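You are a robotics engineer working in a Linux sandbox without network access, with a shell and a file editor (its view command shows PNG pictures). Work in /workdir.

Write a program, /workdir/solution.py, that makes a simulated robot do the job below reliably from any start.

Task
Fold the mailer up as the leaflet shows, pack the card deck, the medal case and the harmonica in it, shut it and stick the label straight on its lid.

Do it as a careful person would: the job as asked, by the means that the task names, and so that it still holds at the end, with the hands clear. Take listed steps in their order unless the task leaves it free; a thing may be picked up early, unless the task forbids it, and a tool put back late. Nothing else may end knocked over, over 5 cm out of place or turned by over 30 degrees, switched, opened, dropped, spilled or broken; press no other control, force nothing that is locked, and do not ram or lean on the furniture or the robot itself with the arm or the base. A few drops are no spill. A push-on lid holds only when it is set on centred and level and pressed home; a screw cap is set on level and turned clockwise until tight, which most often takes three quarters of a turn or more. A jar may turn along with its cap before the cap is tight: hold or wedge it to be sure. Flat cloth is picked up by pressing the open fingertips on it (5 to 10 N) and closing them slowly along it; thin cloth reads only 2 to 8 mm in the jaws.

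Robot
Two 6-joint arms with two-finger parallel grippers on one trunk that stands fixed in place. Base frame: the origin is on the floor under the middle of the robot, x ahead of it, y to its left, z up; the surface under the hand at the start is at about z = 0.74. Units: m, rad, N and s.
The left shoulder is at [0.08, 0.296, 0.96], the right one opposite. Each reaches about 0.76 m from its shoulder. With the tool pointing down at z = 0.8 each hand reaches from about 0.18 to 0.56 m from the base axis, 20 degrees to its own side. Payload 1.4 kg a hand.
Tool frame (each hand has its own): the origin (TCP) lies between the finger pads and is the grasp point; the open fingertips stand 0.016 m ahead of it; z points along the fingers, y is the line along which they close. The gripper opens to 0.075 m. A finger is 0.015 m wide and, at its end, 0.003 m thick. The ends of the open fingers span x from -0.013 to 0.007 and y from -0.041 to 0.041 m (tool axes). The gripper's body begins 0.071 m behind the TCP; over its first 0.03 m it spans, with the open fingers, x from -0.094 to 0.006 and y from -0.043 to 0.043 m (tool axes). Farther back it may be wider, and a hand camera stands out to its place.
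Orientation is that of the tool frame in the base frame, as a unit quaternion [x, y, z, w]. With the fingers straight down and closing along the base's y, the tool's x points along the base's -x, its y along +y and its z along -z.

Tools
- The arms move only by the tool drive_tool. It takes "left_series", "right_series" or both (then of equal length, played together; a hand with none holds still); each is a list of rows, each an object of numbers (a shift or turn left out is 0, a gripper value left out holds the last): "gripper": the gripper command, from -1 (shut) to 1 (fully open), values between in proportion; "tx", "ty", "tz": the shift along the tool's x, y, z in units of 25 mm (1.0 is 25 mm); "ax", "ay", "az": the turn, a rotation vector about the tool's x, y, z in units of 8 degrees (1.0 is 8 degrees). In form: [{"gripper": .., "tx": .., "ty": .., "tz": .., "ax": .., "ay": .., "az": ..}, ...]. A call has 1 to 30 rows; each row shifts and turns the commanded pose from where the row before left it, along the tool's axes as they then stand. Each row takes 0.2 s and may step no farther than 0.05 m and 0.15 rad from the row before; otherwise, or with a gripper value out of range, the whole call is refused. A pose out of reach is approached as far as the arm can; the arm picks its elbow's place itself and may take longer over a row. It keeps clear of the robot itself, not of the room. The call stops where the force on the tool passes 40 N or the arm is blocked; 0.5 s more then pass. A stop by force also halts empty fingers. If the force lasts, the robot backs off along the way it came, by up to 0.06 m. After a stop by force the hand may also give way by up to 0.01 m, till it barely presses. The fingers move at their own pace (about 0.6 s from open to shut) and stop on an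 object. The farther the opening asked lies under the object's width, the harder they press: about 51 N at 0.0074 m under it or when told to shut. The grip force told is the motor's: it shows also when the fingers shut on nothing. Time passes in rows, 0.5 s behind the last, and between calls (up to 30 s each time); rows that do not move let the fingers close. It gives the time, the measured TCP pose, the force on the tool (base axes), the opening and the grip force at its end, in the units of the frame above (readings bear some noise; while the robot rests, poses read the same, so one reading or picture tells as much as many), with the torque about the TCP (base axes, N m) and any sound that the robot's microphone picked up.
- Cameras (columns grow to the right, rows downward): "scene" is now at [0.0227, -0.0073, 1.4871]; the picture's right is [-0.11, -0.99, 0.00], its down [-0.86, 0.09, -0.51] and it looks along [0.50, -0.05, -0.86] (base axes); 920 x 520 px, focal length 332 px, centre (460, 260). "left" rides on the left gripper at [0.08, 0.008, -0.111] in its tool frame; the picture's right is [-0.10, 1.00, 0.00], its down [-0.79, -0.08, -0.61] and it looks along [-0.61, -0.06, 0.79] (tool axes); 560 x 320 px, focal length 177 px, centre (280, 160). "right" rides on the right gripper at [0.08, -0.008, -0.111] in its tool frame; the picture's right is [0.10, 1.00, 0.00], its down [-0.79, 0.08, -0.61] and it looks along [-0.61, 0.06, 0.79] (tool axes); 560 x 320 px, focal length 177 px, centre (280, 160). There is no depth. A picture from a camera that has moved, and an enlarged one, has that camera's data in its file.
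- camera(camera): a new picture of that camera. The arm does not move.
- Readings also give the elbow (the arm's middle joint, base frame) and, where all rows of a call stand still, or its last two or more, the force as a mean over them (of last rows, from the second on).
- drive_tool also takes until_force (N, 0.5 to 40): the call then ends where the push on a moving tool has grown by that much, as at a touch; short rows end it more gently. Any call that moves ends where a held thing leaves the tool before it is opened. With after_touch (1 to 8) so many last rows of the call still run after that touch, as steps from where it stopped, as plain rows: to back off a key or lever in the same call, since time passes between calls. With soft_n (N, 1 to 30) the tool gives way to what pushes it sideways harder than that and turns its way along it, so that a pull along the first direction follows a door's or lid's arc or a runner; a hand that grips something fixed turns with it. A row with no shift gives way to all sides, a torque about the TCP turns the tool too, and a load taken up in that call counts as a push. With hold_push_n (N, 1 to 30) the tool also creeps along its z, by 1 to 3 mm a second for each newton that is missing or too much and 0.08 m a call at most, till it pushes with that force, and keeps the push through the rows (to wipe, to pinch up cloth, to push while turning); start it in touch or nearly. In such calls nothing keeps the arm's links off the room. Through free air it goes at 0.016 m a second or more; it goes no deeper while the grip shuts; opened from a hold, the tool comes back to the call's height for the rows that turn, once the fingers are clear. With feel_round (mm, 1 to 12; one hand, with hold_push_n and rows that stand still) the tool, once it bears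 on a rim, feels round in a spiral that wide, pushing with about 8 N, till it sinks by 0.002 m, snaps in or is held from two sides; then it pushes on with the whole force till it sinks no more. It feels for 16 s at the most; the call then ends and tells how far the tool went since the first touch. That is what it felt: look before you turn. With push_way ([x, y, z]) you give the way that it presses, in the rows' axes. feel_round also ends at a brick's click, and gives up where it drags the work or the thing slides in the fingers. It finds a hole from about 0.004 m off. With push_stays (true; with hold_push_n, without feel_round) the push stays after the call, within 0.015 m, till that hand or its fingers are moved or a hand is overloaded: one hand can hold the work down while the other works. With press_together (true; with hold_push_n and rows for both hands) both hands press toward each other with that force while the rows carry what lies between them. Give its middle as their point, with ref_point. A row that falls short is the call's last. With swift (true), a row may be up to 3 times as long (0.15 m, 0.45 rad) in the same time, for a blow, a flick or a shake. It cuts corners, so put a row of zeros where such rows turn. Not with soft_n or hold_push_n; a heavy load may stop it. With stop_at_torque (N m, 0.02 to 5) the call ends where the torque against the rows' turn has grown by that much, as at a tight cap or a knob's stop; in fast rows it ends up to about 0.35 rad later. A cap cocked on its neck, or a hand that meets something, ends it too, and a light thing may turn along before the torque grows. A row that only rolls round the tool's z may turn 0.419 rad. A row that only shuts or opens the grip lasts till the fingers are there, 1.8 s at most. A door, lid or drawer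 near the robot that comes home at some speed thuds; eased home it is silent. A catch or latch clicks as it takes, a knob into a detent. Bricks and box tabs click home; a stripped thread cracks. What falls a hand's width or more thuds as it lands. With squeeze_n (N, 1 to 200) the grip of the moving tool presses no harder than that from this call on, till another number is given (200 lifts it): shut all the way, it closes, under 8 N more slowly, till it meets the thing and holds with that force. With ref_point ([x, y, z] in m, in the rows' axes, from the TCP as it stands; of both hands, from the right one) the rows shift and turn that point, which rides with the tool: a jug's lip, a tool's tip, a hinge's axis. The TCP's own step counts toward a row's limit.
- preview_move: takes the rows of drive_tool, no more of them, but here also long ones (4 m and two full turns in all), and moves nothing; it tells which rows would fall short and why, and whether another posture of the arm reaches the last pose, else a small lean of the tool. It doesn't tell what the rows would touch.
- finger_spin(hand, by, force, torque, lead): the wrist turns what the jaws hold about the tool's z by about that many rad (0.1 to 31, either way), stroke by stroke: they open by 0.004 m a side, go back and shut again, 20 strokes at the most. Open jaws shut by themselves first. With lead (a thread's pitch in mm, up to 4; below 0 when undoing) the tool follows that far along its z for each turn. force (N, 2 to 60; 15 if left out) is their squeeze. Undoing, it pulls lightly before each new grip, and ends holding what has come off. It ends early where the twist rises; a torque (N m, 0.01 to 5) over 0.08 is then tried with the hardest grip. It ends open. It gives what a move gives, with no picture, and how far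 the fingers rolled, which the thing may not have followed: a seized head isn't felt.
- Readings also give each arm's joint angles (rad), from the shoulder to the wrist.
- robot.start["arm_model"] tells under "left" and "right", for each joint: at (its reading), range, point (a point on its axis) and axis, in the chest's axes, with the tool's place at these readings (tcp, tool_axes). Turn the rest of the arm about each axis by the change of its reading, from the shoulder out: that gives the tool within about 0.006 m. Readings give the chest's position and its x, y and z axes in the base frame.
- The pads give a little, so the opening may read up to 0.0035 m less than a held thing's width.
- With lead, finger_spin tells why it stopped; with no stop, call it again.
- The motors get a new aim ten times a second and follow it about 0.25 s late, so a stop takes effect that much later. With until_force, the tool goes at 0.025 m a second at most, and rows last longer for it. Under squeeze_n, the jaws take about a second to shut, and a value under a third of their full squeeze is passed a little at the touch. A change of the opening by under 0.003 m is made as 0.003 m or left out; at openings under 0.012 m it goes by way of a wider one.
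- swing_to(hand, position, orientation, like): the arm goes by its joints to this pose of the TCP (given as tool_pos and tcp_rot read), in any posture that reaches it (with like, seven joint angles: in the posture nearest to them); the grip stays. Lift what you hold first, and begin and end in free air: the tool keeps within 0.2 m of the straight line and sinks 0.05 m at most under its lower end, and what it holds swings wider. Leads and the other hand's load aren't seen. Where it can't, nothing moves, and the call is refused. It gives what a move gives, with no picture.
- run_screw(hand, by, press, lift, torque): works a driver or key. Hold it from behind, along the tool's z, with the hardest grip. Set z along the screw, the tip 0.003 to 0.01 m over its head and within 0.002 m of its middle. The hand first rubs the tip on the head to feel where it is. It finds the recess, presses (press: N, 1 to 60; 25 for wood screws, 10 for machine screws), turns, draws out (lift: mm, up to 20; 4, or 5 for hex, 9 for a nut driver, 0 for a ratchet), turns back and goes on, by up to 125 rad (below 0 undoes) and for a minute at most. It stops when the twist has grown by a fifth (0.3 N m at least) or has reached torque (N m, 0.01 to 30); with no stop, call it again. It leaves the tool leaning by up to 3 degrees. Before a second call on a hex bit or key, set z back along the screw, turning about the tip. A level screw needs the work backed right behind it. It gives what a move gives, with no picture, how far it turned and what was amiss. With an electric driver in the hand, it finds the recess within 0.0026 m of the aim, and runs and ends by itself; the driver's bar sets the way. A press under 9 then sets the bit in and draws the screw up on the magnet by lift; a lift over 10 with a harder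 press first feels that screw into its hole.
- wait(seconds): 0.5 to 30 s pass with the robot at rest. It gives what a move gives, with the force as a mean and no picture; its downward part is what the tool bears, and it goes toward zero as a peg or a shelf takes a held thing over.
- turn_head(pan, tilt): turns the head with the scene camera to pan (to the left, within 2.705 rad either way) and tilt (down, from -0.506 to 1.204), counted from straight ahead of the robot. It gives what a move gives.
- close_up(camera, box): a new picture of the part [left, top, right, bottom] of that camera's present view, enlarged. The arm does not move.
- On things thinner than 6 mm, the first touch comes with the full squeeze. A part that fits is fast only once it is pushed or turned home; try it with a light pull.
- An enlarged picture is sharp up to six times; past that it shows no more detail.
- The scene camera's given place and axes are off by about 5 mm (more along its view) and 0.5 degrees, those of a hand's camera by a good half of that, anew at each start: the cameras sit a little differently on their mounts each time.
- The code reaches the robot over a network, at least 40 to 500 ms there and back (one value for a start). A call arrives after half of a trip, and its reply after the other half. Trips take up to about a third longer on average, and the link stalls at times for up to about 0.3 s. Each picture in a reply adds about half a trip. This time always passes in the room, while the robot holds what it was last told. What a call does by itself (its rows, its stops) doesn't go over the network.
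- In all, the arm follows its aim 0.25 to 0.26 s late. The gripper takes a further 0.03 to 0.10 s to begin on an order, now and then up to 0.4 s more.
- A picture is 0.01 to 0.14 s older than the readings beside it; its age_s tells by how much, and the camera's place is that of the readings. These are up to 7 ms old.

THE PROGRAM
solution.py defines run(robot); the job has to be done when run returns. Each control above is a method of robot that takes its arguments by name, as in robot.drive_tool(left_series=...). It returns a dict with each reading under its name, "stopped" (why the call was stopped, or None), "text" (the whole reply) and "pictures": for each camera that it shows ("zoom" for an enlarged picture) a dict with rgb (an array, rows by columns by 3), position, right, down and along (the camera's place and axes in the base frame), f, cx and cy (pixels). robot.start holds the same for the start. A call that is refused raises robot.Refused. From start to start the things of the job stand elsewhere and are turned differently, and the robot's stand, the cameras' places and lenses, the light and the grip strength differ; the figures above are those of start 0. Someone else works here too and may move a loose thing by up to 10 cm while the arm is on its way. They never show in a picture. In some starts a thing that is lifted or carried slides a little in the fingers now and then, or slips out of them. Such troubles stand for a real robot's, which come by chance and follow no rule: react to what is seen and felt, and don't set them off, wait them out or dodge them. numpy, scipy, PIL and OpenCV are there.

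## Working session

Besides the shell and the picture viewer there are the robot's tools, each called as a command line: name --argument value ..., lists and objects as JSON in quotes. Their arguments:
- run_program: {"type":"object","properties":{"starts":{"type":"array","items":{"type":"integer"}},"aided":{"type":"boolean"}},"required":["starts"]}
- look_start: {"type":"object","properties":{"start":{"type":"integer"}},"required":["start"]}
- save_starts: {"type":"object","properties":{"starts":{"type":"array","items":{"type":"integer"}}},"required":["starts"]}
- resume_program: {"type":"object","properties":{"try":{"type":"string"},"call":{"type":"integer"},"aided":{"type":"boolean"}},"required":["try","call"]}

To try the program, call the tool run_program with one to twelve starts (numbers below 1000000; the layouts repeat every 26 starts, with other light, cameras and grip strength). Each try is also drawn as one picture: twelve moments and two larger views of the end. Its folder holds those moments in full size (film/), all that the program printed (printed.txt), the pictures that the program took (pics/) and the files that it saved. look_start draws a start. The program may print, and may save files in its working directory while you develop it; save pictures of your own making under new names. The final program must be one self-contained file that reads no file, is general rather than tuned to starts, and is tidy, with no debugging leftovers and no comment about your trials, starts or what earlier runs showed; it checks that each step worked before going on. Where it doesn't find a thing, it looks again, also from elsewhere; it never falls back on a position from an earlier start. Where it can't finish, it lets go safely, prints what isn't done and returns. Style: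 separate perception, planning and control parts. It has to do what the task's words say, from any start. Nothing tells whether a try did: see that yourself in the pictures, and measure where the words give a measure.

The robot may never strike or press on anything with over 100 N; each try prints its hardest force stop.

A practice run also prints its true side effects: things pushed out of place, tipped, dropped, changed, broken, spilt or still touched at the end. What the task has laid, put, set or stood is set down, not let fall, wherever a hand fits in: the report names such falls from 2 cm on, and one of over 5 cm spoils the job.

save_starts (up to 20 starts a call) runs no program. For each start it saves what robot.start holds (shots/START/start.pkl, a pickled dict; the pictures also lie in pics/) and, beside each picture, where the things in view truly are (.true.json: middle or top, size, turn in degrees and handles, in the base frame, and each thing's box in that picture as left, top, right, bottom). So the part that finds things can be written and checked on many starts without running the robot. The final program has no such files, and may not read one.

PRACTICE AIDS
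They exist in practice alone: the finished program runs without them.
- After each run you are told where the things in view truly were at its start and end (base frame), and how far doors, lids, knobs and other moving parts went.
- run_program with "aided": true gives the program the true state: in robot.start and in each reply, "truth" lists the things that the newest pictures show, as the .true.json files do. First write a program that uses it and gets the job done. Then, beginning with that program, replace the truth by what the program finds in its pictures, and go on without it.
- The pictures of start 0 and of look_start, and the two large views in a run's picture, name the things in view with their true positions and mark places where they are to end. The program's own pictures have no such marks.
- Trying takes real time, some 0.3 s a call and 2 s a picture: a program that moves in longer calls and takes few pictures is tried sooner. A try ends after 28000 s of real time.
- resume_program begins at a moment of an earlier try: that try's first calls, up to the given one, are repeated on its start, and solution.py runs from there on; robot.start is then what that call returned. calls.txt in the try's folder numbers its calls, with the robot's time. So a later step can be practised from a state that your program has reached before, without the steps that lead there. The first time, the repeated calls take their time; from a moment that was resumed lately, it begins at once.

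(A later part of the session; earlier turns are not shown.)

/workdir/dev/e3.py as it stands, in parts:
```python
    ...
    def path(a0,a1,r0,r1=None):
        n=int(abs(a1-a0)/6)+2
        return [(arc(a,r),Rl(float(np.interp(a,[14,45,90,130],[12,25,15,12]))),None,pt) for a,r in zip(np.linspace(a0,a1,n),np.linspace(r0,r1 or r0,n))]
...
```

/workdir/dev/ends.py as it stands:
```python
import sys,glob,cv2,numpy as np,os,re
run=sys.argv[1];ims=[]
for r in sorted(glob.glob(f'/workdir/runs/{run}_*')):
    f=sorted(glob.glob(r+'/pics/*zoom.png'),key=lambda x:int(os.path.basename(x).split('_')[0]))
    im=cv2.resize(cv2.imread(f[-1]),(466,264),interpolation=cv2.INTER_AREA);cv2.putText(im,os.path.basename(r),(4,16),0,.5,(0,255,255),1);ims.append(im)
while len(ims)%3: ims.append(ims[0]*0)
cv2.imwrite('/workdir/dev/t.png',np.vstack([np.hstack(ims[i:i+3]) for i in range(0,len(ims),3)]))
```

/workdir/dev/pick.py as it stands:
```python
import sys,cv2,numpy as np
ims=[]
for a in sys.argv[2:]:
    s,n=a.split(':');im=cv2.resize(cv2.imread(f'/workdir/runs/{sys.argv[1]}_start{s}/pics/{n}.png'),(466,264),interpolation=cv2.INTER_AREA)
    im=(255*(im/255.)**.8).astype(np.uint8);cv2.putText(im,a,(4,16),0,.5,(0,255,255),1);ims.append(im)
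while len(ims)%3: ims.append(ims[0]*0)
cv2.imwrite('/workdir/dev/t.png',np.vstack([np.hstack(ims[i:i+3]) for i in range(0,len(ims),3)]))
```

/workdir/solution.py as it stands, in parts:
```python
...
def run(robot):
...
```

```bash
cd /workdir; cmp solution.py old/solution_101.py && cmp solution.py runs/101_start155/solution.py && echo "final file = file tried"; python3 dev/ends.py 101; cp dev/t.png dev/ends101.png; for s in 161 171; do python3 - $s <<'E'
import glob,os,sys
P=sorted(os.path.basename(p)[:-4] for p in glob.glob(f'/workdir/runs/101_start{sys.argv[1]}/pics/*.png'))
print(sys.argv[1],' '.join(p for p in P if 380<int(p[:3])<540))
E
done
```

```text
final file = file tried
161 386_zoom 390_left 401_left 413_zoom 417_left 429_zoom 432_right 444_right 455_scene 456_zoom 457_zoom 458_zoom 459_zoom 460_scene 461_zoom 465_right 468_scene 469_zoom 473_right 486_zoom 500_zoom 501_left 502_right 518_zoom 519_right 529_zoom 530_left 531_right
171 391_zoom 392_left 402_zoom 409_zoom 413_left 426_zoom 429_left 442_scene 443_zoom 444_zoom 445_zoom 446_zoom 447_scene 448_zoom 452_left 465_zoom 468_right 481_right 494_zoom 508_zoom 509_left 510_right 526_zoom 527_right 536_zoom 537_left 538_right
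```

View /workdir/dev/ends101.png

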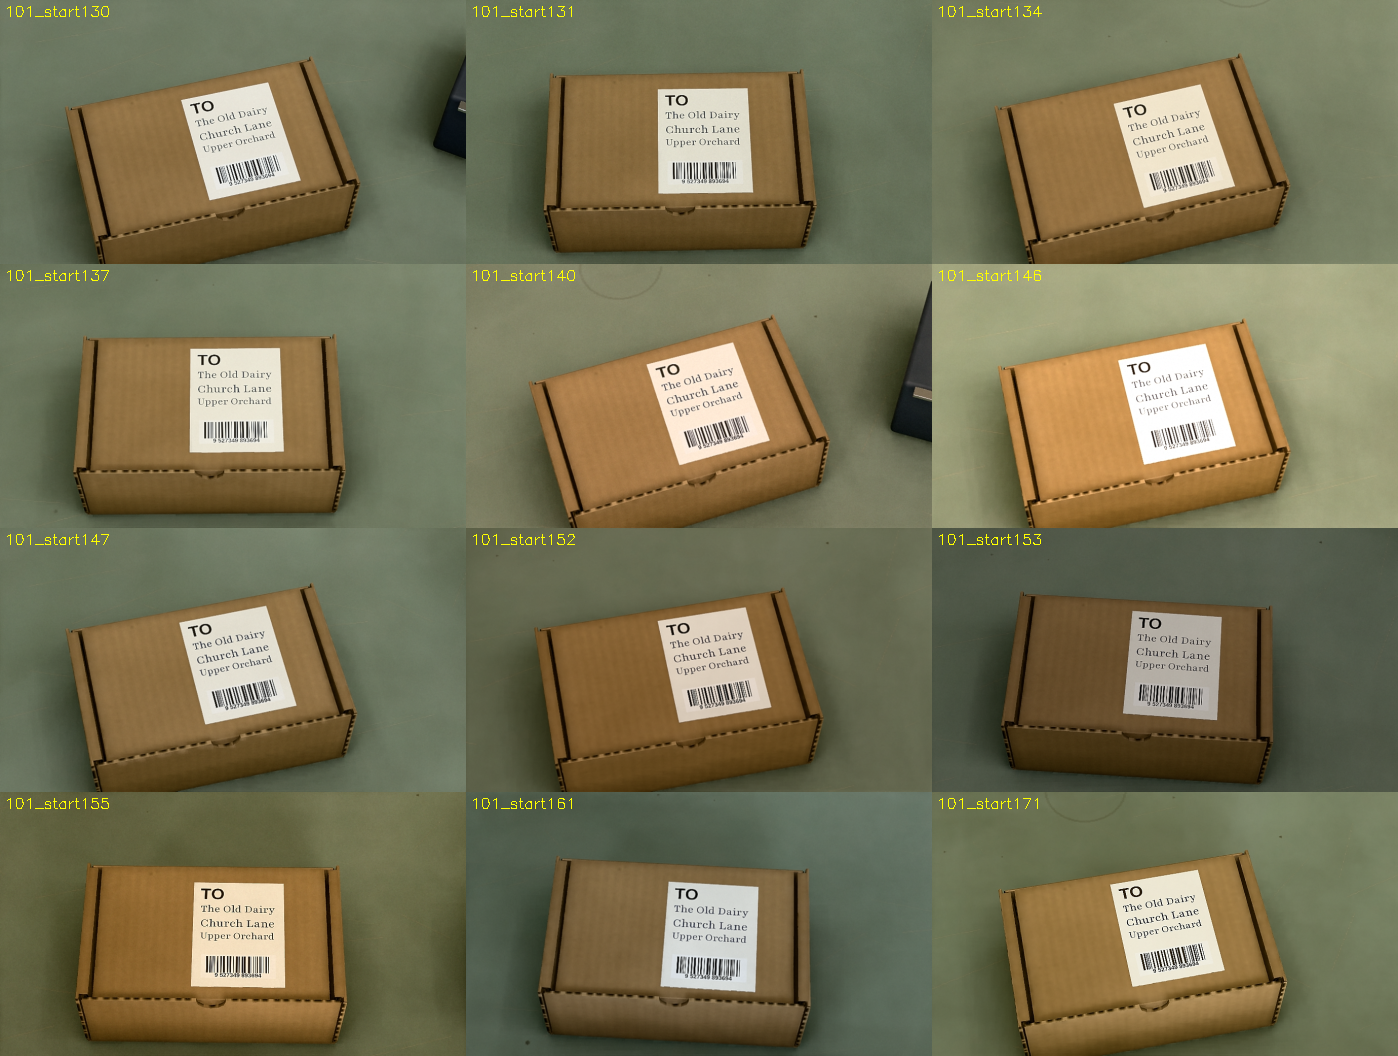

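```bash
cd /workdir; python3 - <<'E'
import glob,os,subprocess
sel=['161:455_scene','161:461_zoom','171:442_scene']
for r in sorted(glob.glob('runs/101_*')):
    P=sorted(os.path.basename(p)[:-4] for p in glob.glob(r+'/pics/*.png'))
    k=next(i for i in range(len(P)-2) if int(P[i][:3])>300 and [p[4:] for p in P[i:i+3]]==['zoom','left','right'] and int(P[i+2][:3])-int(P[i][:3])==2)
    sel.append(r.split('start')[1]+':'+P[k])
subprocess.run(['python3','dev/pick.py','101',*sel]);print(sel)
E
```

```text
['161:455_scene', '161:461_zoom', '171:442_scene', '130:522_zoom', '131:420_zoom', '134:511_zoom', '137:492_zoom', '140:505_zoom', '146:470_zoom', '147:436_zoom', '152:409_zoom', '153:499_zoom', '155:475_zoom', '161:500_zoom', '171:508_zoom']
```

View /workdir/dev/t.png

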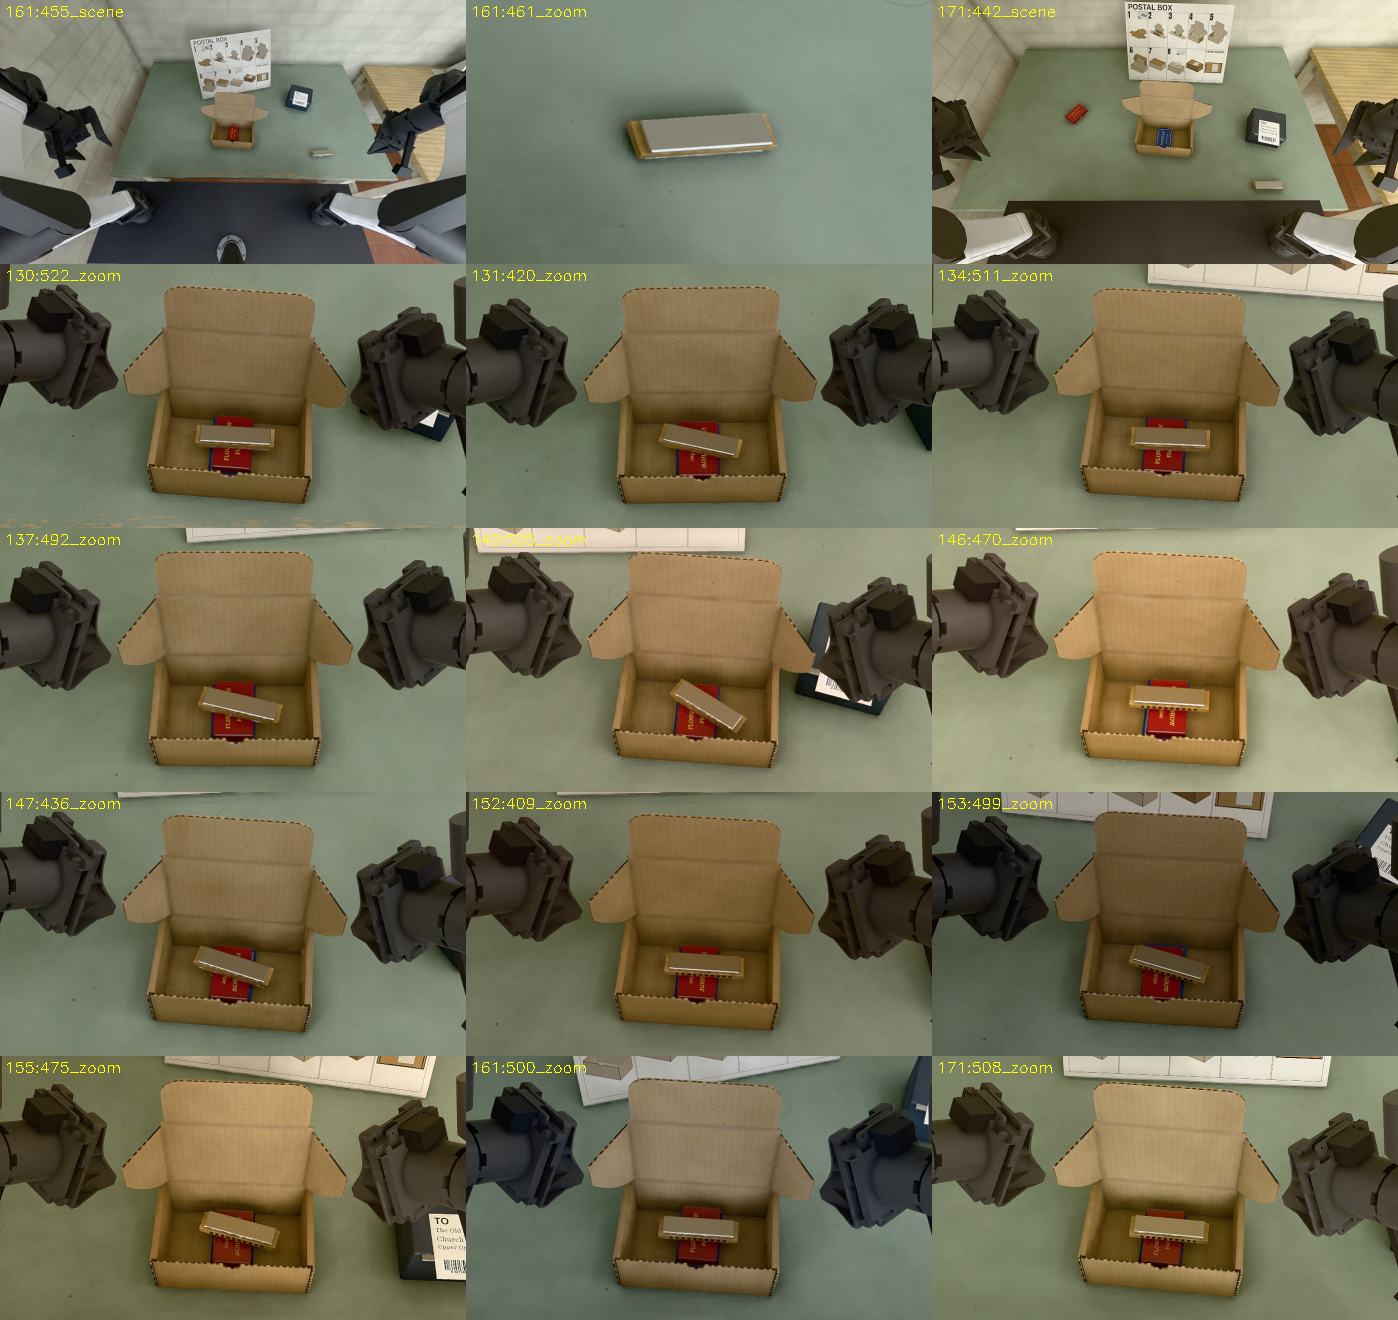

